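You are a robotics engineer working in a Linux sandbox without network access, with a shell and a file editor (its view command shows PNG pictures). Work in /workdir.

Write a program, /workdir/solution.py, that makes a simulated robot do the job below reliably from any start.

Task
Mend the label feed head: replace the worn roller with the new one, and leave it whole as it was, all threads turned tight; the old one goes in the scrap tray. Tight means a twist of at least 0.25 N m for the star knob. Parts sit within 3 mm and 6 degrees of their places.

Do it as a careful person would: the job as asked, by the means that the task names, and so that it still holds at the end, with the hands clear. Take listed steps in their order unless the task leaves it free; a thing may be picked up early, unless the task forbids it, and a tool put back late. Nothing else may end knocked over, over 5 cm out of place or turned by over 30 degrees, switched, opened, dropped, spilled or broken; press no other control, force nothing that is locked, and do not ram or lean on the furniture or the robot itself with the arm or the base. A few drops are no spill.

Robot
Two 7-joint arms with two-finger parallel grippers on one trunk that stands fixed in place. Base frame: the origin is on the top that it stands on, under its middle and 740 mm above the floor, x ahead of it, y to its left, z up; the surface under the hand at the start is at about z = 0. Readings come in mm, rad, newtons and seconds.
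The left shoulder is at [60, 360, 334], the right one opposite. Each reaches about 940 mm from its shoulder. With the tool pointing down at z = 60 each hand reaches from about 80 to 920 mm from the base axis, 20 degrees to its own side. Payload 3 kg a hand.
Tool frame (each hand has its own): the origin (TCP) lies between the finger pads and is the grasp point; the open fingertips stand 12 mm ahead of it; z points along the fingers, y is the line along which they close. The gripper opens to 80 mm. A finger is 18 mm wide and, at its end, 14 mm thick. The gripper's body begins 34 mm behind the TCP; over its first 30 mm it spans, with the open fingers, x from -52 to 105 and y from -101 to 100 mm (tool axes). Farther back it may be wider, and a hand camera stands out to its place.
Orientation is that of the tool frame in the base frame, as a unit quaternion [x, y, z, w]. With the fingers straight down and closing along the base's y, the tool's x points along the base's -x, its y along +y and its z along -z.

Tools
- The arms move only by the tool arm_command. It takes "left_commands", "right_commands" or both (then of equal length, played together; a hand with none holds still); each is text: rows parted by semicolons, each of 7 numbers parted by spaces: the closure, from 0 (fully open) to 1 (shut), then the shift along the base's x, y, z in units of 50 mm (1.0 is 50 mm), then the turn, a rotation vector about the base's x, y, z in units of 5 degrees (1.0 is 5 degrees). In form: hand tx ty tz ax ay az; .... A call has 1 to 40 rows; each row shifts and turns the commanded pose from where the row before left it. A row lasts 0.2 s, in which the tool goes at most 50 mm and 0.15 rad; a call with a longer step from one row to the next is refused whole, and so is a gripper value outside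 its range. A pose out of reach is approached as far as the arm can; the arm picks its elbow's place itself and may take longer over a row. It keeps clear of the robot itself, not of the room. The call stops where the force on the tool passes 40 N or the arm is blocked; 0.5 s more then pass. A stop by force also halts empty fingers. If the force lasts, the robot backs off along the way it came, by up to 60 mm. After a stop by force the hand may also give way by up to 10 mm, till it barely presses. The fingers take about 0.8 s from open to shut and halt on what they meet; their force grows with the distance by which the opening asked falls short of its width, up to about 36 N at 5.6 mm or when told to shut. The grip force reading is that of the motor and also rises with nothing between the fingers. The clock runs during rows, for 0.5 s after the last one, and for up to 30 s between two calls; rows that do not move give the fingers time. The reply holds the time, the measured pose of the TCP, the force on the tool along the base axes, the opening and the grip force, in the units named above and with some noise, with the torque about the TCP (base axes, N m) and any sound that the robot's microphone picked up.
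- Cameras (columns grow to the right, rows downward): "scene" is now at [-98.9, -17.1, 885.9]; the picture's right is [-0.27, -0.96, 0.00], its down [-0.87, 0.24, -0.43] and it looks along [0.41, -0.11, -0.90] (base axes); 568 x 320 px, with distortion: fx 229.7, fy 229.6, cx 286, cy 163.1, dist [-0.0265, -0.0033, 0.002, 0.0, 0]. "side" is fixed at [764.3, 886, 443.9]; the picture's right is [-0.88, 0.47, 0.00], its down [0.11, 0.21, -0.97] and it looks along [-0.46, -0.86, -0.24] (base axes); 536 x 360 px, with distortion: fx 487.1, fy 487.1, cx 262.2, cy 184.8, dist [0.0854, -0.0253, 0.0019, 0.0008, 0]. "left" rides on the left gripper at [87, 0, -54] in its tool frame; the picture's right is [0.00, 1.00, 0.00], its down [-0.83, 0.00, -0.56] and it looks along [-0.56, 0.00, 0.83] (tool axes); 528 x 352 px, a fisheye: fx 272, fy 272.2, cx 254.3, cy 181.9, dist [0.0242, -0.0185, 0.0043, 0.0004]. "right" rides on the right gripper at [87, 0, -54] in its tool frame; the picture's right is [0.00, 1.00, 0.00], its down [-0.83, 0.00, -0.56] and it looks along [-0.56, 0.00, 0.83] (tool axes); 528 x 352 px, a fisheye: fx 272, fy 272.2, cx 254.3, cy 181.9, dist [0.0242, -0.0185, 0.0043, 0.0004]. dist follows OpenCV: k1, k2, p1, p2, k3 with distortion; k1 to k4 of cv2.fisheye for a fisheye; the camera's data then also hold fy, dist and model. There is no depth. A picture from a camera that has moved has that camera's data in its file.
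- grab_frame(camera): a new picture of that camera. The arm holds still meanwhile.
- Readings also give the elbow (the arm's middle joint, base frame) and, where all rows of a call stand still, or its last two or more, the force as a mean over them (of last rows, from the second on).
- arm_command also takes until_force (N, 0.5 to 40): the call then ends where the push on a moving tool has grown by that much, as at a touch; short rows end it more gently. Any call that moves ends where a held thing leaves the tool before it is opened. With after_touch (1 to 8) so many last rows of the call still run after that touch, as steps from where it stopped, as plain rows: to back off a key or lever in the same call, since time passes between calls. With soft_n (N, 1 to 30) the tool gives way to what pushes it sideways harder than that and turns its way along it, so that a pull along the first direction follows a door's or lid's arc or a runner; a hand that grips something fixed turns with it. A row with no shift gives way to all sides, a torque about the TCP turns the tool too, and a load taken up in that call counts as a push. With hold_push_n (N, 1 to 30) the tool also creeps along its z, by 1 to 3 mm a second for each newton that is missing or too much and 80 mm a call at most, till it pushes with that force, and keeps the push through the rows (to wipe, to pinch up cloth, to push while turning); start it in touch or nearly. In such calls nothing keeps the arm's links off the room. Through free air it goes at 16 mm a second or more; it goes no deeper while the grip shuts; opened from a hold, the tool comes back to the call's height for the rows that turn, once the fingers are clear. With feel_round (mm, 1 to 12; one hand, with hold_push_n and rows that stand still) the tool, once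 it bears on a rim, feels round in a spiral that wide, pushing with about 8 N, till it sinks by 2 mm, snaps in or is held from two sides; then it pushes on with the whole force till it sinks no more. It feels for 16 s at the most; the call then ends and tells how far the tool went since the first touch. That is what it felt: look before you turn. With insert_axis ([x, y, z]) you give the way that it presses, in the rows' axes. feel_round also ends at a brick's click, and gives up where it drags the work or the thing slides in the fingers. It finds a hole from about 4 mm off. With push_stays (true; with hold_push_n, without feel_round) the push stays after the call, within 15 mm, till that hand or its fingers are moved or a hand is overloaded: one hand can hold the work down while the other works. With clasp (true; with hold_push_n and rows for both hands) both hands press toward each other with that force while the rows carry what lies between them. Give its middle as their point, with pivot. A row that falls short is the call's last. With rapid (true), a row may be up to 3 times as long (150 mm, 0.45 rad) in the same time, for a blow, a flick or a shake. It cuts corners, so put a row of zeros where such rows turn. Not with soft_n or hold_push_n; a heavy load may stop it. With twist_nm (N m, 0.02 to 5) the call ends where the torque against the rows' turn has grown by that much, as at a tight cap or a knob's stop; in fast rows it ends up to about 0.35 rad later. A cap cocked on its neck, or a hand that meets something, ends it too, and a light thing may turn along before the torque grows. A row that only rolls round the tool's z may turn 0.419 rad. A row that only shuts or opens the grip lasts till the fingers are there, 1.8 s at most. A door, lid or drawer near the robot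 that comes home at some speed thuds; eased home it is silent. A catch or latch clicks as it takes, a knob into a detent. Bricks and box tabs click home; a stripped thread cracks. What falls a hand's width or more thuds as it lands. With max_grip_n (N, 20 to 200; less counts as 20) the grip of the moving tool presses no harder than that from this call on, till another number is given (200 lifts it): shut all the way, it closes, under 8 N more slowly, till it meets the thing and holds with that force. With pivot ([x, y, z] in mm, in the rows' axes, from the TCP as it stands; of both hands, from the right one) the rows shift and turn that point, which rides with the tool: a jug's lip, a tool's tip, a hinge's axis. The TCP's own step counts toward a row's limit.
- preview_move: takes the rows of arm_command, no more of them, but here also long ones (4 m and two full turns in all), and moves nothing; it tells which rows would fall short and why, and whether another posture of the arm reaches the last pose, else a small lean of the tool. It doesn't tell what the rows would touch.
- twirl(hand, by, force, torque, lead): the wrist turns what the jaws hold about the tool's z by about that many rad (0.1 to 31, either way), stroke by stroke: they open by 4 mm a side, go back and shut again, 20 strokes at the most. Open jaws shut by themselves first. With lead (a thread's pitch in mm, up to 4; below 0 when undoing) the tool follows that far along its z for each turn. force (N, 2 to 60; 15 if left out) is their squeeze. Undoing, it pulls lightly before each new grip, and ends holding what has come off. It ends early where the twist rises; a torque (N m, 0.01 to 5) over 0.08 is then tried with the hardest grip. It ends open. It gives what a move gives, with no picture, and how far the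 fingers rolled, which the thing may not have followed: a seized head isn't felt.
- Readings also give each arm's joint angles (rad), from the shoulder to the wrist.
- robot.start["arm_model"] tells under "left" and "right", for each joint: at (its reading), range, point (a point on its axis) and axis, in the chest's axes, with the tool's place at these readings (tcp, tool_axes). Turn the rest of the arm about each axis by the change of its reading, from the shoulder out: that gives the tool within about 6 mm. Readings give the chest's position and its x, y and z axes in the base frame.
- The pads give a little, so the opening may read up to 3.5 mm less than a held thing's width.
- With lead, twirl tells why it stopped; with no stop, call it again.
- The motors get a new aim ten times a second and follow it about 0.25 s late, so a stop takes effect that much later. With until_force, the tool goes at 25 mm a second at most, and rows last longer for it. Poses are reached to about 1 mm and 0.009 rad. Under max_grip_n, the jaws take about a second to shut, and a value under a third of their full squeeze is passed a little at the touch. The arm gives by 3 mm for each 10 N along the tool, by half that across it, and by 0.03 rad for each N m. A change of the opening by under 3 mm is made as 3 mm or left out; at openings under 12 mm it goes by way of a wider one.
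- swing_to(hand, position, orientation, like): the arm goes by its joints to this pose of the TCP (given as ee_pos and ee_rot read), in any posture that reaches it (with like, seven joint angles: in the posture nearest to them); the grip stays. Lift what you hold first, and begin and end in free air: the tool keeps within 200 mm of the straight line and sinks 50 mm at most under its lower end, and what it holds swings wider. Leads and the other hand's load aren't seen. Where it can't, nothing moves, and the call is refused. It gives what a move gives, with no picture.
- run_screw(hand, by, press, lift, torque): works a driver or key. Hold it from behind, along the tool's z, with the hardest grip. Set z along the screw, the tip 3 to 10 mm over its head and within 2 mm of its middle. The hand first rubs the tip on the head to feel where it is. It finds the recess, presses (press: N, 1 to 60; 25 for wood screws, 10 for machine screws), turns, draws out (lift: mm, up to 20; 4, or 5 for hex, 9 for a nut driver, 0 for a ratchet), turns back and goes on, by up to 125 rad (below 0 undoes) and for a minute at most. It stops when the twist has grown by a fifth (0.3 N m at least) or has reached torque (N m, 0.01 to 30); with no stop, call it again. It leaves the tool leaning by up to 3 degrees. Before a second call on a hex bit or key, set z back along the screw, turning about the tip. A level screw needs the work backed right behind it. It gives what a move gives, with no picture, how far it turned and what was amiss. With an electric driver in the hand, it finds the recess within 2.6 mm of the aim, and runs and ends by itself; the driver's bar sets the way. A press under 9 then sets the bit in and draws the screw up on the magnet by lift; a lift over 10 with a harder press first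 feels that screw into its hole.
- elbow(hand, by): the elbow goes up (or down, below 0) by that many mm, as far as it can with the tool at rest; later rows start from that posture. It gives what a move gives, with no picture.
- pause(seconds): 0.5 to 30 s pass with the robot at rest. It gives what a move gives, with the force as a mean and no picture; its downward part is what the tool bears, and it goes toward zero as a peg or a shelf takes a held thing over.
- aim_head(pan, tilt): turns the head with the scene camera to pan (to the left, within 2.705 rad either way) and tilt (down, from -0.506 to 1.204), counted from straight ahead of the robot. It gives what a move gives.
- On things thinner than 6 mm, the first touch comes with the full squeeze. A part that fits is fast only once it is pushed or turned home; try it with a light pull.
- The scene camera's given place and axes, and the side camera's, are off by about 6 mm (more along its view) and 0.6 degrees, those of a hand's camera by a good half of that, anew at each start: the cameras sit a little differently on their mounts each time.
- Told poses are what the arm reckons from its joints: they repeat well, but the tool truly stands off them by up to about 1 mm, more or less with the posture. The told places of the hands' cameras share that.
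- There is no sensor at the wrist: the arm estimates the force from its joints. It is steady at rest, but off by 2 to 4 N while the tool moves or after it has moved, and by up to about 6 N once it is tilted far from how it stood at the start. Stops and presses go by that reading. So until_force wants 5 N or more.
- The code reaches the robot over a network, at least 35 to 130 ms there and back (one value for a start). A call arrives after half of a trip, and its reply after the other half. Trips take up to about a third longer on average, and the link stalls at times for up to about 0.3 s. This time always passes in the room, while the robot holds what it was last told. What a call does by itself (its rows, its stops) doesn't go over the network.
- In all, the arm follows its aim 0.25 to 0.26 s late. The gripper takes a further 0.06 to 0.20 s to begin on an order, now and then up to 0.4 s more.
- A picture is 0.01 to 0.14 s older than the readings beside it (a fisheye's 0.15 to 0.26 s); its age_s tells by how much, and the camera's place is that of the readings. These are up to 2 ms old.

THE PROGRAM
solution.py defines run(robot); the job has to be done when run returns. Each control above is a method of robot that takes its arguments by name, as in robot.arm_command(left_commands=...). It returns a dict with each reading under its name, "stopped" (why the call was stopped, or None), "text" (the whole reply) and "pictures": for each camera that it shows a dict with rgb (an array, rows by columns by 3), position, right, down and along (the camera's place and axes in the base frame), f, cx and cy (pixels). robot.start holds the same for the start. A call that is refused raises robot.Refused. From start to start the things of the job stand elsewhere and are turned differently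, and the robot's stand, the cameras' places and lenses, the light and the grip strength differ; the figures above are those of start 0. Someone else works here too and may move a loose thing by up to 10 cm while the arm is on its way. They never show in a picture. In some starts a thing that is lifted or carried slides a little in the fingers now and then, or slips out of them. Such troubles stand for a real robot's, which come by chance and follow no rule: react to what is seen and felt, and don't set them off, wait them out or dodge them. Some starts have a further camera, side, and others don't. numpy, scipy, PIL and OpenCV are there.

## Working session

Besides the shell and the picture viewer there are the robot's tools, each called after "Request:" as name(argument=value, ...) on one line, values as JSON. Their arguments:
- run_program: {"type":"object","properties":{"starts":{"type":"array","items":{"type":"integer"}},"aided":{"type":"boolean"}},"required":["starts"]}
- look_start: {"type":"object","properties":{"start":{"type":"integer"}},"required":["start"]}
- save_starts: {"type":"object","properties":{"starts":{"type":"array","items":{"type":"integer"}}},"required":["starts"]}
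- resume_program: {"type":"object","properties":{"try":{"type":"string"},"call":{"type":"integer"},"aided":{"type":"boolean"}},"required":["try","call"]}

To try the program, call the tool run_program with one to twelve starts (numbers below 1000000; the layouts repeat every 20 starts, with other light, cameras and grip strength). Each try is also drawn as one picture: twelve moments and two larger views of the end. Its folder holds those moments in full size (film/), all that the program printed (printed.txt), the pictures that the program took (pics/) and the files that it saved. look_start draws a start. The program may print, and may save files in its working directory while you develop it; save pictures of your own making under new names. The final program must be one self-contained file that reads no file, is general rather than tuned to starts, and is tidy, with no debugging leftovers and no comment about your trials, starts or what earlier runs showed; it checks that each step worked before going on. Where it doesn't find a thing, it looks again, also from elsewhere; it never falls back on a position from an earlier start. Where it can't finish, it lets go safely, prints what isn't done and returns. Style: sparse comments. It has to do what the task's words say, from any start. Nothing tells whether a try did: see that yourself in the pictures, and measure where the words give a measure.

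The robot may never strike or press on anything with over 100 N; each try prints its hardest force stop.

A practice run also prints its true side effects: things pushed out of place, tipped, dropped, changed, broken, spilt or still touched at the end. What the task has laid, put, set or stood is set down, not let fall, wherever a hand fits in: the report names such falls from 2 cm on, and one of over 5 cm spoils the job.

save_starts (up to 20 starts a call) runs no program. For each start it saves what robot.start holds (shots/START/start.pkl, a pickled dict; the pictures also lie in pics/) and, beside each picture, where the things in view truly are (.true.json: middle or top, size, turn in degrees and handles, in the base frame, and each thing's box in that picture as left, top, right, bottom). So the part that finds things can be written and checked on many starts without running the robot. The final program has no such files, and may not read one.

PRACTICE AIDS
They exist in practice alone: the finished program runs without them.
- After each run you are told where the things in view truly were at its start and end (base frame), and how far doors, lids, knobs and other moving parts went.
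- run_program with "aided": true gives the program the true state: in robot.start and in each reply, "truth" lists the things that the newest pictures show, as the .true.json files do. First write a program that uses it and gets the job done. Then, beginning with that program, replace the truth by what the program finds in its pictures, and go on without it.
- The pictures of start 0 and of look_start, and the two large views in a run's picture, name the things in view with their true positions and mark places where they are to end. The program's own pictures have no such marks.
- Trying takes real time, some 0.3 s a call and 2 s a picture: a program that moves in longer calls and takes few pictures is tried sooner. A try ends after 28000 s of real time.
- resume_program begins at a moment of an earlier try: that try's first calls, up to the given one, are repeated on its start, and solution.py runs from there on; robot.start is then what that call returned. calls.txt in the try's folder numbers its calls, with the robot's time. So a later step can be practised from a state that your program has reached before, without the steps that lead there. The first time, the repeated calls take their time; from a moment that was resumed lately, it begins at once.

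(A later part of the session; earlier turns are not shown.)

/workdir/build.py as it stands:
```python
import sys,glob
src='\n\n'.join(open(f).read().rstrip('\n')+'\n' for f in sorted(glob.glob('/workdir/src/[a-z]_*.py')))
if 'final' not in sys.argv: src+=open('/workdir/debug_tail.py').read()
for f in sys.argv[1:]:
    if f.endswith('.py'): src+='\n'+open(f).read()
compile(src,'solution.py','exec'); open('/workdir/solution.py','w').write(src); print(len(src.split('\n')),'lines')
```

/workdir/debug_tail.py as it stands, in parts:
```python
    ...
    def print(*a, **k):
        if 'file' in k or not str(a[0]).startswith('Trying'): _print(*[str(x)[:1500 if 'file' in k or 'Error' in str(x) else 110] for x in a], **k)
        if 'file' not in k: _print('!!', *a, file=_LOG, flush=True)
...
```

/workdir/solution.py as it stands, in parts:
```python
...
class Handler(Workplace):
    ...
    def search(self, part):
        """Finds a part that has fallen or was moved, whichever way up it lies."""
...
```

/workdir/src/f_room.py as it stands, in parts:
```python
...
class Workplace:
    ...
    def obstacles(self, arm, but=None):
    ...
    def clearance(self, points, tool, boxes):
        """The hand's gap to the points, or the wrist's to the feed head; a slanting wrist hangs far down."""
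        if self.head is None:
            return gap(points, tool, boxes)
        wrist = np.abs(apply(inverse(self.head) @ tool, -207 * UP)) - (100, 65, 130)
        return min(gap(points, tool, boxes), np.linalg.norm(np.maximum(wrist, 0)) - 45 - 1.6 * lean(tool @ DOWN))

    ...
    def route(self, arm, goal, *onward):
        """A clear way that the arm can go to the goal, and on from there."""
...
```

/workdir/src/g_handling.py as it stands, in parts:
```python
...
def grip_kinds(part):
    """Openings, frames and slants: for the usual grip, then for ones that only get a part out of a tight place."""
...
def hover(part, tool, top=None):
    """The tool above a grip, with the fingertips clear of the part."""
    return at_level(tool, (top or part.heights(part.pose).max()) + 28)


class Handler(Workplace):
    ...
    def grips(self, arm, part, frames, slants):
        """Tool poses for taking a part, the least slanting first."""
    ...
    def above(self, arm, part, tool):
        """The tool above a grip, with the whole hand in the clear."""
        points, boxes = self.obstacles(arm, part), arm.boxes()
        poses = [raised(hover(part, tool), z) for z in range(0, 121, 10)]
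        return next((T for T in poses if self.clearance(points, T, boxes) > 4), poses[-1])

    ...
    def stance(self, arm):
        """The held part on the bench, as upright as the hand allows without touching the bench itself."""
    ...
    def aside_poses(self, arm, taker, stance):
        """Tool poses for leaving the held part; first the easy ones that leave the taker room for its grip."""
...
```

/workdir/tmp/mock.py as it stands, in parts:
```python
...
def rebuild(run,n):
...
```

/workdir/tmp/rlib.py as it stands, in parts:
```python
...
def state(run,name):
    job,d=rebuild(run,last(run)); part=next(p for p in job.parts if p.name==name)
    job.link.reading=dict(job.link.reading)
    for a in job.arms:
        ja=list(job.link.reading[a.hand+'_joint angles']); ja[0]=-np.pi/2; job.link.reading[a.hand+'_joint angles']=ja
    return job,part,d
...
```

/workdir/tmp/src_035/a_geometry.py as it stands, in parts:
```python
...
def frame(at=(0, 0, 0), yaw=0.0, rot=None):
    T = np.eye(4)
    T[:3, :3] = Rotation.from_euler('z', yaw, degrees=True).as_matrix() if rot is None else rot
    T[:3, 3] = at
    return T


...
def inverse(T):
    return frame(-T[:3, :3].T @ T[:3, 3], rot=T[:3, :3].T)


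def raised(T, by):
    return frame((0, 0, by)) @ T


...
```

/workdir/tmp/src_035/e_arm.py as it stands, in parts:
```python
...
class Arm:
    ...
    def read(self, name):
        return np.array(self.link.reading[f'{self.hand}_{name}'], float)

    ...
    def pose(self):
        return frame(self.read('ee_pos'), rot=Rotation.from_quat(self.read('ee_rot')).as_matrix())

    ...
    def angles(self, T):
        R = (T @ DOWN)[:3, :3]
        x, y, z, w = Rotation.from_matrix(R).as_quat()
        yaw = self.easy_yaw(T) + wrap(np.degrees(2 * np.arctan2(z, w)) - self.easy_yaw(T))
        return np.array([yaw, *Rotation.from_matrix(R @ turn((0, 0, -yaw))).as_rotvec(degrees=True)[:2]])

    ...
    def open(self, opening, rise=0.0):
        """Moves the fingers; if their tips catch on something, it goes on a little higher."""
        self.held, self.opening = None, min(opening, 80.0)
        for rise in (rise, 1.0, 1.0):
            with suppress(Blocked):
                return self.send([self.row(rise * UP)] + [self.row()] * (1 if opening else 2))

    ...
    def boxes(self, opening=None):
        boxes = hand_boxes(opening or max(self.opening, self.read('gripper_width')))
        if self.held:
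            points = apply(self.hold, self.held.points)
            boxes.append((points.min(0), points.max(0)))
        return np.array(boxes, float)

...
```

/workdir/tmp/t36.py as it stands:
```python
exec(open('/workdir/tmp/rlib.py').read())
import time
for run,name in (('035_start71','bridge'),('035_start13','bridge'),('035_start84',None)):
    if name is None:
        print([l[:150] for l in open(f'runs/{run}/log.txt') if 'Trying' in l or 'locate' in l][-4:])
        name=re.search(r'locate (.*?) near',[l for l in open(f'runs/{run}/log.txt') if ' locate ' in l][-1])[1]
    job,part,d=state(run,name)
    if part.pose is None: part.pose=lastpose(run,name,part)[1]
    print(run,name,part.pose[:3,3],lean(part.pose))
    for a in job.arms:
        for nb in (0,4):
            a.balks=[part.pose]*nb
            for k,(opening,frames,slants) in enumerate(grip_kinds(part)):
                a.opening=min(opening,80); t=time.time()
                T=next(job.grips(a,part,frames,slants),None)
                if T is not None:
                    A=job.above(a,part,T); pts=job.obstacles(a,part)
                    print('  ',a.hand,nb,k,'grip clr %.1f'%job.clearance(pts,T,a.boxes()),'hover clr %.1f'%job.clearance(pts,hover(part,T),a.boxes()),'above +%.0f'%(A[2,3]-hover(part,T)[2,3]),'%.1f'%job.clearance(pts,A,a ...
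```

```bash
cd /workdir && grep -n "locate\|Trying\|dropping\|stopped\|held up" runs/035_start84/log.txt | cut -c1-190 | tail -50
```

```text
129:    locate first star knob v018 near [ 498.9 -244.4   14.2] -> [ 496.4 -227.9   16.5] y9.3 l90.0 | true [498.0, -239.0, 16.0] y9.0 l90 err [ 0.2 -0.   0.5] q (0.7, 0.7, 10)
183:      t=351.6 arm_c r n=5 {'until_force': 6} p=[398.5, -19.6, 26.9] w=32.8 F=[1.8, -0.3, 3.2] Mz=-0.07 ['stopped in row 3 : changed by as much as was asked']
186:!! Trying again: something lies in the way of the second star knob.
191:      t=360.8 arm_c r n=23  p=[395.7, 14.3, 90.4] w=0.0 F=[2.6, 0.6, -0.1] Mz=-0.15 ['stopped in row 5 : the held thing left the tool']
193:!! Trying again: the second star knob slipped out of the fingers.
204:    locate second star knob v026 near [451.7  45.1  -2.3] -> [451.5  45.4  22.6] y-139.3 l178.6 | true [451.0, 45.0, 12.0] y161.0 l180 err [ 0.3  0.2 -0.7] q (0.82, 0.91, 10)
210:!! Trying again: the right hand can not get at the second star knob.
253:    locate second star knob v033 near [ 417.6 -341.7   14. ] -> [ 430.4 -340.4    7.2] y50.3 l53.8 | true [421.0, -341.0, 14.0] y-38.0 l54 err [ 0.3 -0.3 -0.1] q (0.42, 0.84, 10)
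294:      t=534.8 arm_c r n=5 {'until_force': 6} p=[399.8, -20.0, 14.3] w=21.6 F=[1.5, 1.0, 0.8] Mz=-0.05 ['stopped in row 5 : changed by as much as was asked']
316:      t=568.9 arm_c r n=5 {'until_force': 6} p=[321.7, -166.2, 54.8] w=39.2 F=[0.1, -0.4, -1.3] Mz=-0.1 ['stopped in row 5 : changed by as much as was asked']
348:!! dropping new roller [167.  194.6 105.9] y-5.8 l1.4
351:!! Trying again: the new roller slipped out of the fingers.
366:    locate new roller v050 near [158.2 235.7  16. ] -> [164.  207.7  19.8] y12.6 l89.5 | true [158.0, 235.0, 20.0] y-167.0 l90 err [-0.1 -0.   0. ] q (0.79, 0.88, 10)
373:!! Trying again: the right hand can not get at the new roller.
396:!! Trying again: the right hand can not get at the new roller.
419:!! Trying again: the left hand can not get at the new roller.
434:!! Trying again: the left hand can not get at the new roller.
447:!! Trying again: the left hand can not get at the new roller.
469:!! Trying again: the right arm was held up: out of reach.
524:    locate new roller v061 near [ 355.4 -391.9   27.3] -> [ 355.3 -391.8   -0.1] y2.0 l0.0  q (0.94, 1.0, 10)
546:      t=900.8 arm_c r n=3 {'until_force': 8} p=[254.7, 84.1, 79.4] w=39.6 F=[0.0, -0.1, 1.4] Mz=-0.08 ['stopped in row 3 : changed by as much as was asked']
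565:!! dropping collar [289.   60.1 132.3] y-103.3 l0.5
568:!! Trying again: the collar slipped out of the fingers.
580:    locate collar v070 near [287.4  57.5  33.9] -> [287.5  58.5  26.2] y-0.3 l0.0 | true [288.0, 58.0, 32.0] y-106.0 l0 err [-0.5  0.5  0.2] q (0.86, 0.86, 10)
586:!! Trying again: the right hand can not get at the collar.
600:!! Trying again: the right hand can not get at the collar.
609:!! Trying again: the left hand can not get at the collar.
618:!! Trying again: the left hand can not get at the collar.
627:!! Trying again: the right hand can not get at the collar.
636:!! Trying again: the left hand can not get at the collar.
646:      t=1033.2 arm_c r n=28  p=[293.8, 60.2, 92.8] w=36.0 F=[3.4, -1.0, 4.1] Mz=-0.23 ['stopped in row 27 : passed its limit at 40 N (the readings are from after the stop)']
648:      t=1037.4 arm_c r n=6  p=[293.8, 61.3, 92.1] w=29.9 F=[1.1, -0.5, 2.8] Mz=-0.2 ['stopped in row 5 : passed its limit at 42 N (the readings are from after the stop)']
650:      t=1041.1 arm_c r n=6  p=[294.3, 60.1, 90.4] w=36.7 F=[0.2, 0.1, 1.9] Mz=-0.12 ['stopped in row 5 : passed its limit at 40 N (the readings are from after the stop)']
651:!! Trying again: the right hand can not get at the collar.
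666:      t=1070.2 arm_c l n=34  p=[293.8, 60.4, 93.9] w=36.0 F=[2.4, 0.2, 7.3] Mz=0.02 ['stopped in row 33 : passed its limit at 40 N (the readings are from after the stop)']
668:      t=1075.6 arm_c l n=9  p=[293.3, 60.4, 93.9] w=30.2 F=[3.5, 1.6, 6.6] Mz=0.02 ['stopped in row 8 : passed its limit at 40 N (the readings are from after the stop)']
670:      t=1080.4 arm_c l n=8  p=[305.3, 74.8, 84.3] w=37.1 F=[1.3, 0.8, 3.5] Mz=-0.02 ['stopped in row 7 : passed its limit at 40 N (the readings are from after the stop)']
671:!! Trying again: the left hand can not get at the collar.
686:      t=1110.0 arm_c r n=28  p=[294.0, 61.4, 91.9] w=35.6 F=[2.2, -1.9, 5.0] Mz=-0.2 ['stopped in row 27 : passed its limit at 40 N (the readings are from after the stop)']
688:      t=1114.6 arm_c r n=6  p=[293.9, 61.1, 91.8] w=29.5 F=[0.2, 0.5, 5.6] Mz=-0.03 ['stopped in row 5 : passed its limit at 42 N (the readings are from after the stop)']
690:      t=1118.5 arm_c r n=6  p=[293.7, 60.8, 90.5] w=36.7 F=[2.2, 0.2, 4.4] Mz=-0.1 ['stopped in row 5 : passed its limit at 40 N (the readings are from after the stop)']
691:!! Trying again: the right hand can not get at the collar.
706:      t=1148.3 arm_c l n=34  p=[294.8, 60.4, 92.4] w=36.4 F=[2.8, 0.7, 4.6] Mz=-0.07 ['stopped in row 33 : passed its limit at 70 N (the readings are from after the stop)']
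708:      t=1152.5 arm_c l n=6  p=[295.0, 59.2, 92.1] w=29.2 F=[2.3, 0.7, 0.7] Mz=0.03 ['stopped in row 5 : passed its limit at 40 N (the readings are from after the stop)']
710:      t=1156.6 arm_c l n=8  p=[298.7, 62.6, 93.5] w=37.1 F=[2.7, -0.7, 2.4] Mz=-0.09 ['stopped in row 7 : passed its limit at 40 N (the readings are from after the stop)']
711:!! Trying again: the left hand can not get at the collar.
726:      t=1185.6 arm_c r n=28  p=[294.2, 60.1, 92.6] w=35.6 F=[2.8, -0.9, 3.1] Mz=-0.14 ['stopped in row 27 : passed its limit at 40 N (the readings are from after the stop)']
728:      t=1189.8 arm_c r n=6  p=[294.2, 61.2, 92.1] w=29.5 F=[0.5, 0.0, 0.0] Mz=-0.07 ['stopped in row 5 : passed its limit at 43 N (the readings are from after the stop)']
730:      t=1193.5 arm_c r n=6  p=[294.3, 60.9, 90.7] w=36.7 F=[0.8, -1.6, 2.5] Mz=0.09 ['stopped in row 5 : passed its limit at 51 N (the readings are from after the stop)']
731:!! Trying again: the right hand can not get at the collar.
```

```bash
cd /workdir && python - <<'EOF'
s=open('tmp/t36.py').read()
s=s.replace("(('035_start71','bridge'),('035_start13','bridge'),('035_start84',None))","(('035_start84','collar'),)")
exec(s)
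# routes offline: heights with a held part
for run in ('035_start13','035_start7','035_start18'):
    job,part,d=state(run,'bridge'); print(run, job.head[:3,3])
EOF
grep -n "z=3[0-9][0-9]\|dropping" runs/035_start13/log.txt runs/035_start7/log.txt | cut -c1-160 | head
```

```text
035_start84 collar [400.  -19.7  24.5] 4.548298305935823e-05
   left 0 0 grip clr 29.6 hover clr 30.0 above +0 30.0 [-0.  0.  0.] 0.3s
   left 0 1 grip clr 29.6 hover clr 30.0 above +0 30.0 [-0.  0.  0.] 0.3s
   left 0 2 grip clr 29.6 hover clr 30.0 above +0 30.0 [-0.  0.  0.] 0.3s
   left 0 3 grip clr 29.7 hover clr 30.0 above +0 30.0 [0. 0. 0.] 0.2s
   left 4 0 grip clr 29.6 hover clr 30.0 above +0 30.0 [-0.  0.  0.] 0.3s
   left 4 1 grip clr 29.6 hover clr 30.0 above +0 30.0 [-0.  0.  0.] 0.2s
   left 4 2 grip clr 29.6 hover clr 30.0 above +0 30.0 [-0.  0.  0.] 0.2s
   left 4 3 grip clr 29.7 hover clr 30.0 above +0 30.0 [0. 0. 0.] 0.1s
   right 0 0 grip clr 30.0 hover clr 30.0 above +0 30.0 [20.  0.  0.] 0.2s
   right 0 1 grip clr 30.0 hover clr 30.0 above +0 30.0 [20.  0.  0.] 0.2s
   right 0 2 grip clr 30.0 hover clr 30.0 above +0 30.0 [20.  0.  0.] 0.2s
   right 0 3 grip clr 30.0 hover clr 30.0 above +0 30.0 [15.  0.  0.] 0.1s
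   right 4 0 grip clr 30.0 hover clr 30.0 above +0 30.0 [20.  0.  0.] 0.2s
   right 4 1 grip clr 30.0 hover clr 30.0 above +0 30.0 [20.  0.  0.] 0.2s
   right 4 2 grip clr 30.0 hover clr 30.0 above +0 30.0 [20.  0.  0.] 0.2s
   right 4 3 grip clr 30.0 hover clr 30.0 above +0 30.0 [15.  0.  0.] 0.1s
035_start13 [255.1 100.1  -0. ]
035_start7 [305.1  50.2   0. ]
035_start18 [255.1 100.1  -0. ]
runs/035_start13/log.txt:136:!! dropping second star knob [253.7  22.2 166.9] y-87.8 l0.1
runs/035_start13/log.txt:224:!! dropping bridge [254.7 100.5 306.9] y-90.0 l0.4
runs/035_start13/log.txt:323:!! dropping new roller [236.5  97.7 132.4] y-65.0 l0.5
runs/035_start7/log.txt:168:!! dropping bridge [ 357.3 -219.9  184.8] y-56.8 l0.4
runs/035_start7/log.txt:272:!! dropping new roller [244.3 136.4 211.5] y-17.1 l2.9
```

```bash
cd /workdir && sed -n 205,226p runs/035_start13/log.txt | cut -c1-170; ls runs/035_start13/v*.pkl | wc -l; cat > tmp/t37.py <<'EOF'
exec(open('/workdir/tmp/rlib.py').read())
import time
job,part,d=state('035_start84','collar'); part.pose=frame((287.5,58.5,26.2)); job.new.pose=job.new.seat
for a in job.arms:
    a.balks=[part.pose]*4
    for k,(opening,frames,slants) in enumerate(grip_kinds(part)):
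        a.opening=min(opening,80)
        T=next(job.grips(a,part,frames,slants),None)
        if T is not None:
            A=job.above(a,part,T); pts=job.obstacles(a,part)
            print('  ',a.hand,k,'grip clr %.1f'%job.clearance(pts,T,a.boxes()),'hover clr %.1f'%job.clearance(pts,hover(part,T),a.boxes()),'above +%.0f'%(A[2,3]-hover(part,T)[2,3]),'%.1f'%job.clearance(pts,A,a.boxes()),a.angles(T).round())
EOF
python tmp/t37.py
```

```text
      t=403.0 arm_c r n=32  p=[259.6, 55.1, 243.0] w=0.0 F=[0.7, 0.2, 0.5] Mz=-0.22 
    travel right  v027 -> [259.6  55.9 242.9] yaw [234.4   0.    0. ] twist 125
      t=407.4 arm_c r n=16  p=[259.0, 56.2, 242.3] w=0.0 F=[1.8, 1.2, 0.3] Mz=-0.24 
    travel right  v028 -> [259.6  55.9 242.9] yaw [149.4   0.    0. ] twist 40
      t=412.1 arm_c r n=18  p=[259.5, 56.0, 242.8] w=0.0 F=[0.6, -0.6, -0.6] Mz=-0.17 
    travel right  v029 -> [259.6  55.9 242.9] yaw [39.4  0.   0. ] twist -70
    locate bridge v030 near [253.1  92.1  84.6] -> [255.1 100.6  97.5] y-90.4 l0.0 | true [255.0, 100.0, 102.0] y-90.0 l0 err [ 0.1  0.6 -0.5] q (0.44, 0.7, 15)
  > pull_off bridge t=412.1
      t=421.3 arm_c r n=2  p=[259.5, 56.0, 242.8] w=45.5 F=[0.7, -0.7, -0.6] Mz=-0.16 
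      t=425.0 arm_c r n=14  p=[254.8, 99.7, 145.8] w=45.5 F=[0.2, 0.4, 1.8] Mz=-0.21 
    travel right  v030 -> [255.1 100.1 145. ] yaw [90.1  0.   0. ] twist -22
      t=427.8 arm_c r n=11 {'until_force': 10} p=[254.6, 100.0, 111.9] w=45.5 F=[1.2, -1.1, 1.0] Mz=-0.14 
      t=429.3 arm_c r n=3  p=[254.8, 100.1, 111.9] w=31.5 F=[2.1, -1.3, 0.2] Mz=-0.27 
      t=432.0 arm_c r n=10 {'until_force': 18} p=[254.9, 100.1, 145.4] w=31.5 F=[-0.1, -0.1, -3.3] Mz=-0.24 
  > lay_aside right right t=432.0
    measure_hold  v031 None hold [0.6 0.  0.7] y-180.0 l0.4 at [254.8 100.7 131.3] y-89.9 l0.3 | true [255.0, 100.0, 135.0] y-90.0 l0 err [-0.2  0.7  0.3] q [0.96]
    stance right v031 [-0.  -0.   0.6] y0.0 l0.4
      t=441.3 arm_c r n=11  p=[254.8, 99.8, 321.1] w=31.5 F=[0.9, -1.5, -1.5] Mz=-0.31 
      t=442.7 arm_c r n=3  p=[254.8, 99.8, 321.0] w=31.5 F=[0.9, -1.3, -1.6] Mz=-0.31 
!! dropping bridge [254.7 100.5 306.9] y-90.0 l0.4
      t=444.0 arm_c r n=2  p=[254.8, 99.8, 321.0] w=43.6 F=[1.1, -1.4, -0.4] Mz=-0.31 
      t=445.8 arm_c r n=4  p=[254.8, 99.8, 321.0] w=0.0 F=[1.1, -1.4, -0.3] Mz=-0.31 
131
   left 1 grip clr -5.3 hover clr -6.6 above +50 7.2 [ 20. -15.  42.]
   left 2 grip clr -5.3 hover clr -6.6 above +50 7.2 [ 20. -15.  42.]
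   left 3 grip clr -8.9 hover clr -7.7 above +50 5.3 [ 30. -23.  39.]
   right 1 grip clr -5.3 hover clr -6.6 above +50 11.4 [ 20. -15.  42.]
   right 2 grip clr -5.3 hover clr -6.6 above +50 11.4 [ 20. -15.  42.]
   right 3 grip clr -6.7 hover clr -7.8 above +50 11.4 [ 15. -12.  43.]
```

```bash
cd /workdir && cat > tmp/t38.py <<'EOF'
exec(open('/workdir/tmp/rlib.py').read())
import time
job,d=rebuild('035_start13',31)
job.link.reading=dict(job.link.reading)
a=job.arms[1]; part=job.bridge; a.held=part; a.opening=0; a.hold=inverse(a.pose)@part.pose
print(a.pose[:3,3],[ (p.name,None if p.pose is None else p.pose[:3,3].round()) for p in job.parts])
st=job.stance(a)
for i,T in zip(range(4),job.aside_poses(a,a,st)):
    t=time.time(); way=job.route(a,raised(T,30),T)
    print(T[:3,3],a.angles(T).round(),None if way is None else [W[:3,3].round().astype(int).tolist() for W in way],'%.1fs'%(time.time()-t))
EOF
python tmp/t38.py
```

```text
[254.9 100.1 145.4] [('first star knob', array([399., 220.,  -0.])), ('second star knob', array([ 400., -357.,    0.])), ('bridge', array([255., 100., 132.])), ('collar', array([255.,  84.,  85.])), ('scrap tray', array([ 296., -171.,   -0.])), ('worn roller', array([255.,  84.,  29.])), ('new roller', array([148., 162.,   0.]))]
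[ 479.7 -399.7   14.5] [30.  0.  0.] [[255, 100, 340], [367, -150, 340], [480, -400, 340], [480, -400, 45]] 9.3s
[ 459.6 -439.9   14.5] [60.  0. -0.] [[255, 100, 260], [301, -191, 260], [460, -440, 260], [460, -440, 45]] 7.1s
[ 399.9 -440.4   14.5] [150.  -0.  -0.] [[255, 100, 260], [327, -170, 260], [400, -440, 260], [400, -440, 45]] 6.6s
[ 359.7 -440.3   14.5] [120.  -0.   0.] [[255, 100, 159], [300, -131, 159], [304, -151, 183], [307, -170, 183], [315, -209, 207], [326, -267, 207], [334, -305, 183], [337, -324, 183], [341, -344, 75], [360, -440, 75], [360, -440, 45]] 1.2s
```

```bash
cd /workdir && python build.py final && awk 'length>120' solution.py; python -m pyflakes solution.py 2>&1 | head; python - <<'EOF'
import re,ast
s=open('/workdir/solution.py').read()
t=ast.parse(s)
names=set()
for n in ast.walk(t):
    if isinstance(n,(ast.FunctionDef,ast.ClassDef)): names.add(n.name)
for n in t.body:
    if isinstance(n,ast.Assign):
        for x in ast.walk(n.targets[0]):
            if isinstance(x,ast.Name): names.add(x.id)
    if isinstance(n,(ast.Import,ast.ImportFrom)):
        for a in n.names: names.add(a.asname or a.name)
print([n for n in names if len(re.findall(r'\b'+n+r'\b',s))<2])
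print([w for w in ('truth','pickle','open(','_log','debug') if re.search(r'(?<![\w.])'+re.escape(w),s)])
EOF
cp solution.py tmp/solution_036.py; mkdir -p tmp/src_036; cp src/*.py tmp/src_036/
```

```text
1649 lines
python3.13: No module named pyflakes
[]
['open(']
```

Request:
run_program(starts=[807,818,833,840,861,882,904,926,949,971,995,1019])

```text
start 807: the program ran to its end; ended at 1875 s after 1241 calls; force stops 0; side effects: none; picture: runs/036_start807/film.png
truly, at the start (base frame, mm): drive roller middle [305.0, 70.0, 63.0], turned -90.0 degrees; new roller middle [213.0, 274.0, 28.0], turned 16.0 degrees; blue bridge middle [305.0, 50.0, 102.0], turned -90.0 degrees; star knob middle [305.0, 128.0, 117.0], turned -90.0 degrees; star knob middle [305.0, -28.0, 117.0], turned -90.0 degrees; worn roller middle [305.0, 33.0, 57.0], turned -90.0 degrees; scrap tray top [350.0, -220.0, 4.0], turned -90.0 degrees; leaflet middle [552.0, -77.0, 133.0], turned -92.0 degrees; parts rest middle [420.0, 320.0, 8.0], turned -90.0 degrees
truly, at the end (base frame, mm): drive roller middle [305.0, 71.0, 63.0], turned -90.0 degrees; new roller middle [319.0, 258.0, 19.0], turned -156.0 degrees; brass collar middle [181.0, -40.0, 6.0], turned -30.0 degrees; blue bridge middle [400.0, -441.0, 4.0], turned -30.0 degrees; star knob middle [351.0, 273.0, 12.0], turned 114.0 degrees; star knob middle [180.0, 80.0, 12.0], turned 59.0 degrees; worn roller middle [351.0, -240.0, 32.0], turned -69.0 degrees; scrap tray top [350.0, -220.0, 4.0], turned -90.0 degrees
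Trying again: the worn roller slipped out of the fingers.
Trying again: the new roller slipped out of the fingers.
Trying again: the new roller is not in sight.
Trying again: the new roller is not in sight.
Trying again: the new roller is not in sight.
Trying again: the new roller is not in sight.
Trying again: the new roller is not in sight.
Trying again: the new roller is not in sight.
Trying again: the new roller is not in sight.
Trying again: the new roller is not in sight.
Trying again: the right hand can not get at the new roller.
Trying again: the left hand can not get at the new roller.
Trying again: the right hand can not get at the new roller.
Trying again: the left hand can not get at the new roller.
Trying again: the right hand can not get at the new roller.
Trying again: the left hand can not get at the new roller.
Stopped, as it went wrong too often. Not done: put on the new roller; put on the collar; put on the bridge; tighten the first star knob; tighten the second star knob; check the head.

start 818: the program ran to its end; ended at 811 s after 445 calls; force stops 1, the hardest at 40 N; side effects: none; picture: runs/036_start818/film.png
truly, at the start (base frame, mm): drive roller middle [255.0, 120.0, 63.0], turned -90.0 degrees; new roller middle [56.0, 233.0, 28.0], turned -44.0 degrees; blue bridge middle [255.0, 100.0, 102.0], turned -90.0 degrees; star knob middle [255.0, 178.0, 117.0], turned -90.0 degrees; star knob middle [255.0, 22.0, 117.0], turned -90.0 degrees; worn roller middle [255.0, 83.0, 57.0], turned -90.0 degrees; scrap tray top [300.0, -170.0, 4.0], turned -90.0 degrees; leaflet middle [593.0, 89.0, 133.0], turned -89.0 degrees; parts rest middle [370.0, 370.0, 8.0], turned -90.0 degrees; scrap tray middle [300.0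, -170.0, 19.0], turned -90.0 degrees
truly, at the end (base frame, mm): drive roller middle [255.0, 120.0, 63.0], turned -90.0 degrees; new roller middle [255.0, 83.0, 57.0], turned -14.0 degrees; blue bridge middle [255.0, 100.0, 102.0], turned -90.0 degrees; star knob middle [255.0, 178.0, 117.0], turned 113.0 degrees; star knob middle [255.0, 22.0, 117.0], turned 116.0 degrees; worn roller middle [319.0, -171.0, 32.0], turned -141.0 degrees; scrap tray top [300.0, -170.0, 4.0], turned -90.0 degrees
The feed head is mended.

start 833: the program ran to its end; ended at 819 s after 408 calls; force stops 0; side effects: none; picture: runs/036_start833/film.png
truly, at the start (base frame, mm): drive roller middle [255.0, 120.0, 63.0], turned -90.0 degrees; new roller middle [150.0, 161.0, 28.0], turned -85.0 degrees; brass collar middle [255.0, 83.0, 91.0], turned -90.0 degrees; blue bridge middle [255.0, 100.0, 102.0], turned -90.0 degrees; star knob middle [255.0, 178.0, 117.0], turned -90.0 degrees; star knob middle [255.0, 22.0, 117.0], turned -90.0 degrees; worn roller middle [255.0, 83.0, 57.0], turned -90.0 degrees; scrap tray top [300.0, -170.0, 4.0], turned -90.0 degrees; leaflet middle [521.0, -31.0, 133.0], turned -100.0 degrees; parts rest middle [370.0, 370.0, 8.0], turned -90.0 degrees; scrap tray middle [300.0, -170.0, 19.0], turned -90.0 degrees
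truly, at the end (base frame, mm): drive roller middle [255.0, 120.0, 63.0], turned -90.0 degrees; new roller middle [255.0, 83.0, 57.0], turned -165.0 degrees; brass collar middle [255.0, 84.0, 91.0], turned -92.0 degrees; blue bridge middle [255.0, 100.0, 102.0], turned -90.0 degrees; star knob middle [255.0, 178.0, 117.0], turned 117.0 degrees; star knob middle [255.0, 22.0, 117.0], turned 107.0 degrees; worn roller middle [295.0, -168.0, 32.0], turned 159.0 degrees; scrap tray top [300.0, -170.0, 4.0], turned -90.0 degrees
The feed head is mended.

start 840: the program ran to its end; ended at 1069 s after 958 calls; force stops 0; side effects: none; picture: runs/036_start840/film.png
truly, at the start (base frame, mm): drive roller middle [255.0, -80.0, 63.0], turned -90.0 degrees; new roller middle [256.0, 91.0, 28.0], turned 152.0 degrees; blue bridge middle [255.0, -100.0, 102.0], turned -90.0 degrees; star knob middle [255.0, -22.0, 117.0], turned -90.0 degrees; star knob middle [255.0, -178.0, 117.0], turned -90.0 degrees; worn roller middle [255.0, -117.0, 57.0], turned -90.0 degrees; scrap tray top [300.0, -370.0, 4.0], turned -90.0 degrees; leaflet middle [558.0, -56.0, 133.0], turned -99.0 degrees; parts rest middle [370.0, 170.0, 8.0], turned -90.0 degrees; scrap tray middle [300.0, -370.0, 19.0], turned -90.0 degrees
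truly, at the end (base frame, mm): drive roller middle [255.0, -80.0, 63.0], turned -90.0 degrees; new roller middle [255.0, -117.0, 57.0], turned 132.0 degrees; blue bridge middle [255.0, -100.0, 102.0], turned -90.0 degrees; star knob middle [255.0, -22.0, 117.0], turned 117.0 degrees; star knob middle [255.0, -178.0, 117.0], turned 113.0 degrees; worn roller middle [276.0, -348.0, 32.0], turned -101.0 degrees; scrap tray top [300.0, -370.0, 4.0], turned -90.0 degrees
Trying again: the left arm finds no clear way.
Trying again: the left arm finds no clear way.
Trying again: the left arm finds no clear way.
Trying again: the left arm can not get clear of the bench.
The feed head is mended.

start 861: the program ran to its end; ended at 846 s after 463 calls; force stops 0; side effects: none; picture: runs/036_start861/film.png
truly, at the start (base frame, mm): drive roller middle [255.0, -180.0, 63.0], turned -90.0 degrees; new roller middle [218.0, -14.0, 28.0], turned 167.0 degrees; brass collar middle [255.0, -217.0, 91.0], turned -90.0 degrees; blue bridge middle [255.0, -200.0, 102.0], turned -90.0 degrees; star knob middle [255.0, -122.0, 117.0], turned -90.0 degrees; star knob middle [255.0, -278.0, 117.0], turned -90.0 degrees; worn roller middle [255.0, -217.0, 57.0], turned -90.0 degrees; scrap tray top [300.0, -470.0, 4.0], turned -90.0 degrees; leaflet middle [568.0, -270.0, 133.0], turned -101.0 degrees; scrap tray middle [300.0, -470.0, 19.0], turned -90.0 degrees; parts rest middle [370.0, 70.0, 8.0], turned -90.0 degrees
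truly, at the end (base frame, mm): drive roller middle [255.0, -180.0, 63.0], turned -90.0 degrees; new roller middle [255.0, -217.0, 57.0], turned 146.0 degrees; brass collar middle [255.0, -217.0, 91.0], turned -80.0 degrees; blue bridge middle [255.0, -200.0, 102.0], turned -90.0 degrees; star knob middle [255.0, -122.0, 117.0], turned 116.0 degrees; star knob middle [255.0, -278.0, 117.0], turned 117.0 degrees; worn roller middle [321.0, -494.0, 32.0], turned 40.0 degrees; scrap tray top [300.0, -470.0, 4.0], turned -90.0 degrees
The feed head is mended.

start 882: the program ran to its end; ended at 886 s after 487 calls; force stops 0; side effects: none; picture: runs/036_start882/film.png
truly, at the start (base frame, mm): drive roller middle [255.0, -180.0, 63.0], turned -90.0 degrees; new roller middle [83.0, -100.0, 28.0], turned 92.0 degrees; brass collar middle [255.0, -217.0, 91.0], turned -90.0 degrees; blue bridge middle [255.0, -200.0, 102.0], turned -90.0 degrees; star knob middle [255.0, -122.0, 117.0], turned -90.0 degrees; star knob middle [255.0, -278.0, 117.0], turned -90.0 degrees; worn roller middle [255.0, -217.0, 57.0], turned -90.0 degrees; scrap tray top [300.0, -470.0, 4.0], turned -90.0 degrees; leaflet middle [554.0, -216.0, 133.0], turned -82.0 degrees; scrap tray middle [300.0, -470.0, 19.0], turned -90.0 degrees; parts rest middle [370.0, 70.0, 8.0], turned -90.0 degrees
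truly, at the end (base frame, mm): drive roller middle [255.0, -180.0, 63.0], turned -90.0 degrees; new roller middle [255.0, -217.0, 57.0], turned -157.0 degrees; brass collar middle [255.0, -217.0, 91.0], turned -91.0 degrees; blue bridge middle [255.0, -201.0, 102.0], turned -90.0 degrees; star knob middle [255.0, -122.0, 117.0], turned -5.0 degrees; star knob middle [255.0, -278.0, 117.0], turned 105.0 degrees; worn roller middle [318.0, -510.0, 32.0], turned 57.0 degrees; scrap tray top [300.0, -470.0, 4.0], turned -90.0 degrees
The feed head is mended.

start 904: the program ran to its end; ended at 770 s after 403 calls; force stops 0; side effects: none; picture: runs/036_start904/film.png
truly, at the start (base frame, mm): drive roller middle [255.0, 120.0, 63.0], turned -90.0 degrees; new roller middle [156.0, 190.0, 28.0], turned 155.0 degrees; blue bridge middle [255.0, 100.0, 102.0], turned -90.0 degrees; star knob middle [255.0, 178.0, 117.0], turned -90.0 degrees; star knob middle [255.0, 22.0, 117.0], turned -90.0 degrees; worn roller middle [255.0, 83.0, 57.0], turned -90.0 degrees; scrap tray top [300.0, -170.0, 4.0], turned -90.0 degrees; leaflet middle [574.0, 61.0, 133.0], turned -79.0 degrees; parts rest middle [370.0, 370.0, 8.0], turned -90.0 degrees
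truly, at the end (base frame, mm): drive roller middle [255.0, 120.0, 63.0], turned -90.0 degrees; new roller middle [255.0, 83.0, 57.0], turned 135.0 degrees; blue bridge middle [255.0, 100.0, 102.0], turned -90.0 degrees; star knob middle [255.0, 178.0, 117.0], turned 114.0 degrees; star knob middle [255.0, 22.0, 117.0], turned 118.0 degrees; worn roller middle [319.0, -170.0, 32.0], turned -140.0 degrees; scrap tray top [300.0, -170.0, 4.0], turned -90.0 degrees
The feed head is mended.

start 926: the program ran to its end; ended at 973 s after 492 calls; force stops 0; side effects: none; picture: runs/036_start926/film.png
truly, at the start (base frame, mm): drive roller middle [305.0, -180.0, 63.0], turned -90.0 degrees; new roller middle [315.0, 17.0, 28.0], turned -69.0 degrees; brass collar middle [305.0, -217.0, 91.0], turned -90.0 degrees; blue bridge middle [305.0, -200.0, 102.0], turned -90.0 degrees; star knob middle [305.0, -122.0, 117.0], turned -90.0 degrees; star knob middle [305.0, -278.0, 117.0], turned -90.0 degrees; worn roller middle [305.0, -217.0, 57.0], turned -90.0 degrees; scrap tray top [350.0, -470.0, 4.0], turned -90.0 degrees; scrap tray middle [350.0, -470.0, 19.0], turned -90.0 degrees; leaflet middle [597.0, -274.0, 133.0], turned -76.0 degrees; parts rest middle [420.0, 70.0, 8.0], turned -90.0 degrees
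truly, at the end (base frame, mm): drive roller middle [305.0, -180.0, 63.0], turned -90.0 degrees; new roller middle [305.0, -216.0, 57.0], turned -79.0 degrees; brass collar middle [305.0, -217.0, 91.0], turned -86.0 degrees; blue bridge middle [305.0, -200.0, 102.0], turned -90.0 degrees; star knob middle [305.0, -122.0, 117.0], turned 175.0 degrees; star knob middle [305.0, -278.0, 117.0], turned 115.0 degrees; worn roller middle [344.0, -490.0, 32.0], turned -180.0 degrees; scrap tray top [350.0, -470.0, 4.0], turned -90.0 degrees
Trying again: the worn roller is not where it was.
The feed head is mended.

start 949: the program ran to its end; ended at 1320 s after 916 calls; force stops 0; side effects: none; picture: runs/036_start949/film.png
truly, at the start (base frame, mm): drive roller middle [255.0, 120.0, 63.0], turned -90.0 degrees; new roller middle [405.0, 200.0, 28.0], turned 91.0 degrees; blue bridge middle [255.0, 100.0, 102.0], turned -90.0 degrees; star knob middle [255.0, 178.0, 117.0], turned -90.0 degrees; star knob middle [255.0, 22.0, 117.0], turned -90.0 degrees; worn roller middle [255.0, 83.0, 57.0], turned -90.0 degrees; scrap tray top [300.0, -170.0, 4.0], turned -90.0 degrees; leaflet middle [561.0, 98.0, 133.0], turned -93.0 degrees; parts rest middle [370.0, 370.0, 8.0], turned -90.0 degrees
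truly, at the end (base frame, mm): drive roller middle [255.0, 120.0, 63.0], turned -90.0 degrees; new roller middle [255.0, 84.0, 57.0], turned -140.0 degrees; blue bridge middle [255.0, 100.0, 102.0], turned -90.0 degrees; star knob middle [255.0, 178.0, 117.0], turned -8.0 degrees; star knob middle [255.0, 22.0, 117.0], turned -129.0 degrees; worn roller middle [324.0, -169.0, 32.0], turned -140.0 degrees; scrap tray top [300.0, -170.0, 4.0], turned -90.0 degrees
Trying again: the new roller is not where it was.
Trying again: the first star knob slipped out of the fingers.
Trying again: the right arm finds no clear way.
Trying again: the right arm finds no clear way.
Trying again: the second star knob slipped out of the fingers.
The feed head is mended.

start 971: the program ran to its end; ended at 932 s after 472 calls; force stops 0; side effects: none; picture: runs/036_start971/film.png
truly, at the start (base frame, mm): drive roller middle [255.0, -180.0, 63.0], turned -90.0 degrees; new roller middle [104.0, -73.0, 28.0], turned 104.0 degrees; brass collar middle [255.0, -217.0, 91.0], turned -90.0 degrees; blue bridge middle [255.0, -200.0, 102.0], turned -90.0 degrees; star knob middle [255.0, -122.0, 117.0], turned -90.0 degrees; star knob middle [255.0, -278.0, 117.0], turned -90.0 degrees; worn roller middle [255.0, -217.0, 57.0], turned -90.0 degrees; scrap tray top [300.0, -470.0, 4.0], turned -90.0 degrees; leaflet middle [565.0, -212.0, 133.0], turned -97.0 degrees; scrap tray middle [300.0, -470.0, 19.0], turned -90.0 degrees; parts rest middle [370.0, 70.0, 8.0], turned -90.0 degrees
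truly, at the end (base frame, mm): drive roller middle [255.0, -180.0, 63.0], turned -90.0 degrees; new roller middle [255.0, -216.0, 57.0], turned -176.0 degrees; brass collar middle [255.0, -217.0, 91.0], turned -99.0 degrees; blue bridge middle [255.0, -200.0, 102.0], turned -90.0 degrees; star knob middle [255.0, -122.0, 117.0], turned 119.0 degrees; star knob middle [255.0, -278.0, 117.0], turned 113.0 degrees; worn roller middle [323.0, -491.0, 32.0], turned -20.0 degrees; scrap tray top [300.0, -470.0, 4.0], turned -90.0 degrees
Trying again: the bridge slipped out of the fingers.
The feed head is mended.

start 995: the program ran to its end; ended at 1053 s after 570 calls; force stops 0; side effects: none; picture: runs/036_start995/film.png
truly, at the start (base frame, mm): drive roller middle [305.0, -230.0, 63.0], turned -90.0 degrees; new roller middle [238.0, 76.0, 28.0], turned 16.0 degrees; blue bridge middle [305.0, -250.0, 102.0], turned -90.0 degrees; star knob middle [305.0, -172.0, 117.0], turned -90.0 degrees; star knob middle [305.0, -328.0, 117.0], turned -90.0 degrees; worn roller middle [305.0, -267.0, 57.0], turned -90.0 degrees; scrap tray top [350.0, -520.0, 4.0], turned -90.0 degrees; parts rest middle [420.0, 20.0, 8.0], turned -90.0 degrees; leaflet middle [670.0, -201.0, 133.0], turned -91.0 degrees; scrap tray middle [350.0, -520.0, 19.0], turned -90.0 degrees
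truly, at the end (base frame, mm): drive roller middle [305.0, -230.0, 63.0], turned -90.0 degrees; new roller middle [305.0, -266.0, 57.0], turned 3.0 degrees; blue bridge middle [305.0, -250.0, 102.0], turned -90.0 degrees; star knob middle [305.0, -172.0, 117.0], turned 112.0 degrees; star knob middle [305.0, -328.0, 117.0], turned 59.0 degrees; worn roller middle [348.0, -541.0, 32.0], turned 154.0 degrees; scrap tray top [350.0, -520.0, 4.0], turned -90.0 degrees
Trying again: the worn roller slipped out of the fingers.
Trying again: the fingers met something on their way to the worn roller.
Trying again: the worn roller slipped out of the fingers.
Trying again: the collar slipped out of the fingers.
The feed head is mended.

start 1019: the program ran to its end; ended at 883 s after 618 calls; force stops 0; side effects: none; picture: runs/036_start1019/film.png
truly, at the start (base frame, mm): drive roller middle [255.0, 120.0, 63.0], turned -90.0 degrees; new roller middle [342.0, 176.0, 28.0], turned -137.0 degrees; brass collar middle [255.0, 83.0, 91.0], turned -90.0 degrees; blue bridge middle [255.0, 100.0, 102.0], turned -90.0 degrees; star knob middle [255.0, 178.0, 117.0], turned -90.0 degrees; star knob middle [255.0, 22.0, 117.0], turned -90.0 degrees; worn roller middle [255.0, 83.0, 57.0], turned -90.0 degrees; scrap tray top [300.0, -170.0, 4.0], turned -90.0 degrees; leaflet middle [580.0, 14.0, 133.0], turned -99.0 degrees; parts rest middle [370.0, 370.0, 8.0], turned -90.0 degrees
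truly, at the end (base frame, mm): drive roller middle [255.0, 120.0, 63.0], turned -90.0 degrees; new roller middle [255.0, 84.0, 57.0], turned 164.0 degrees; brass collar middle [255.0, 84.0, 91.0], turned -102.0 degrees; blue bridge middle [255.0, 100.0, 102.0], turned -90.0 degrees; star knob middle [255.0, 178.0, 117.0], turned 117.0 degrees; star knob middle [255.0, 22.0, 117.0], turned 117.0 degrees; worn roller middle [319.0, -169.0, 32.0], turned -141.0 degrees; scrap tray top [300.0, -170.0, 4.0], turned -90.0 degrees
Trying again: the bridge is not where it was.
Trying again: the right arm finds no clear way.
Trying again: the right arm finds no clear way.
The feed head is mended.
```

View /workdir/runs/036_start807/film.png

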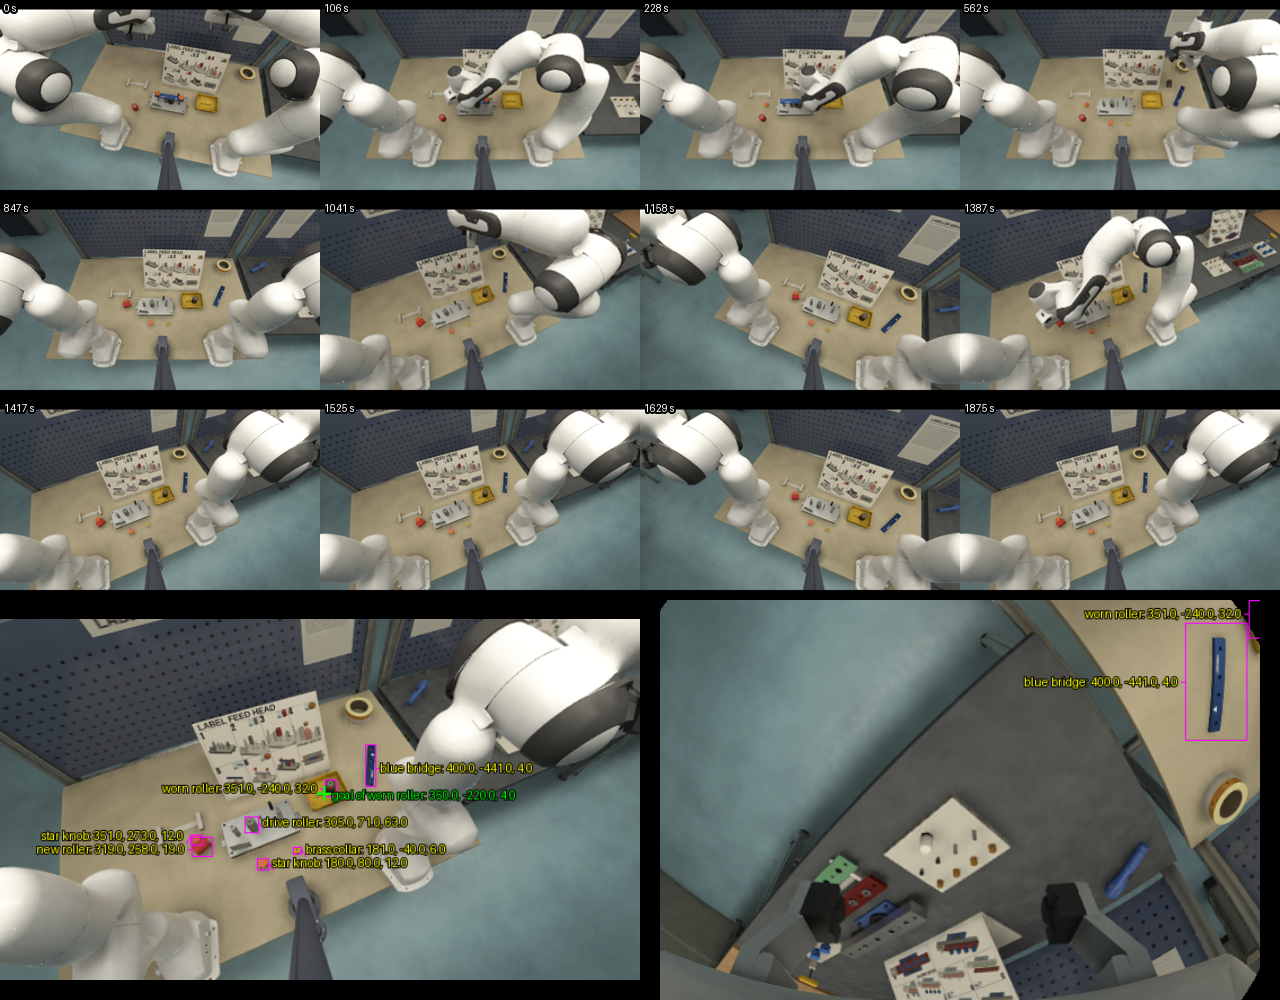

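```bash
cd /workdir; ls runs/036_start807 | head; ls runs/036_start807/pics | wc -l; head -c 600 runs/036_start807/calls.txt; for s in 840 949 1019; do echo == $s; awk '{print $0}' runs/036_start$s/calls.txt | cut -c1-100 | awk '/preview/{n++; next} {if(n>9) print "   ...", n, "previews before", $0; n=0}' | head -12; done
```

```text
calls.txt
film
film.png
pics
printed.txt
solution.py
432
1 0.1 s preview_move
2 3.0 s arm_command
3 4.9 s swing_to
4 6.6 s swing_to
5 8.2 s swing_to
6 8.4 s preview_move
7 11.3 s arm_command
8 13.8 s swing_to
9 15.8 s swing_to
10 17.6 s swing_to
11 18.8 s aim_head
12 18.9 s grab_frame
13 21.5 s swing_to
14 23.6 s swing_to
15 25.7 s swing_to
16 25.8 s preview_move
17 30.6 s arm_command
18 30.7 s grab_frame
19 30.8 s preview_move
20 34.6 s arm_command
21 34.6 s grab_frame
22 34.8 s preview_move
23 39.4 s arm_command
24 39.4 s grab_frame
25 39.6 s preview_move
26 44.2 s arm_command
27 44.3 s grab_frame
28 48.8 s arm_command
29 49.0 s preview_move
30 50== 840
   ... 36 previews before 229 390.4 s arm_command
   ... 73 previews before 303 428.7 s arm_command
   ... 60 previews before 389 490.3 s grab_frame
   ... 60 previews before 450 519.0 s grab_frame
   ... 60 previews before 511 550.8 s grab_frame
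   ... 25 previews before 537 570.3 s arm_command
   ... 41 previews before 586 594.6 s arm_command
   ... 45 previews before 632 608.0 s arm_command
   ... 42 previews before 675 624.7 s arm_command
   ... 41 previews before 717 636.8 s arm_command
   ... 26 previews before 744 647.0 s swing_to
== 949
   ... 60 previews before 420 712.9 s grab_frame
   ... 60 previews before 481 763.5 s grab_frame
   ... 37 previews before 519 790.4 s arm_command
   ... 42 previews before 568 813.1 s arm_command
   ... 42 previews before 611 829.2 s arm_command
   ... 35 previews before 647 841.0 s arm_command
   ... 20 previews before 668 849.5 s swing_to
== 1019
   ... 12 previews before 293 502.5 s grab_frame
   ... 12 previews before 306 508.3 s grab_frame
   ... 42 previews before 357 529.1 s arm_command
   ... 42 previews before 400 541.0 s arm_command
   ... 37 previews before 438 550.4 s arm_command
   ... 14 previews before 453 556.9 s swing_to
```

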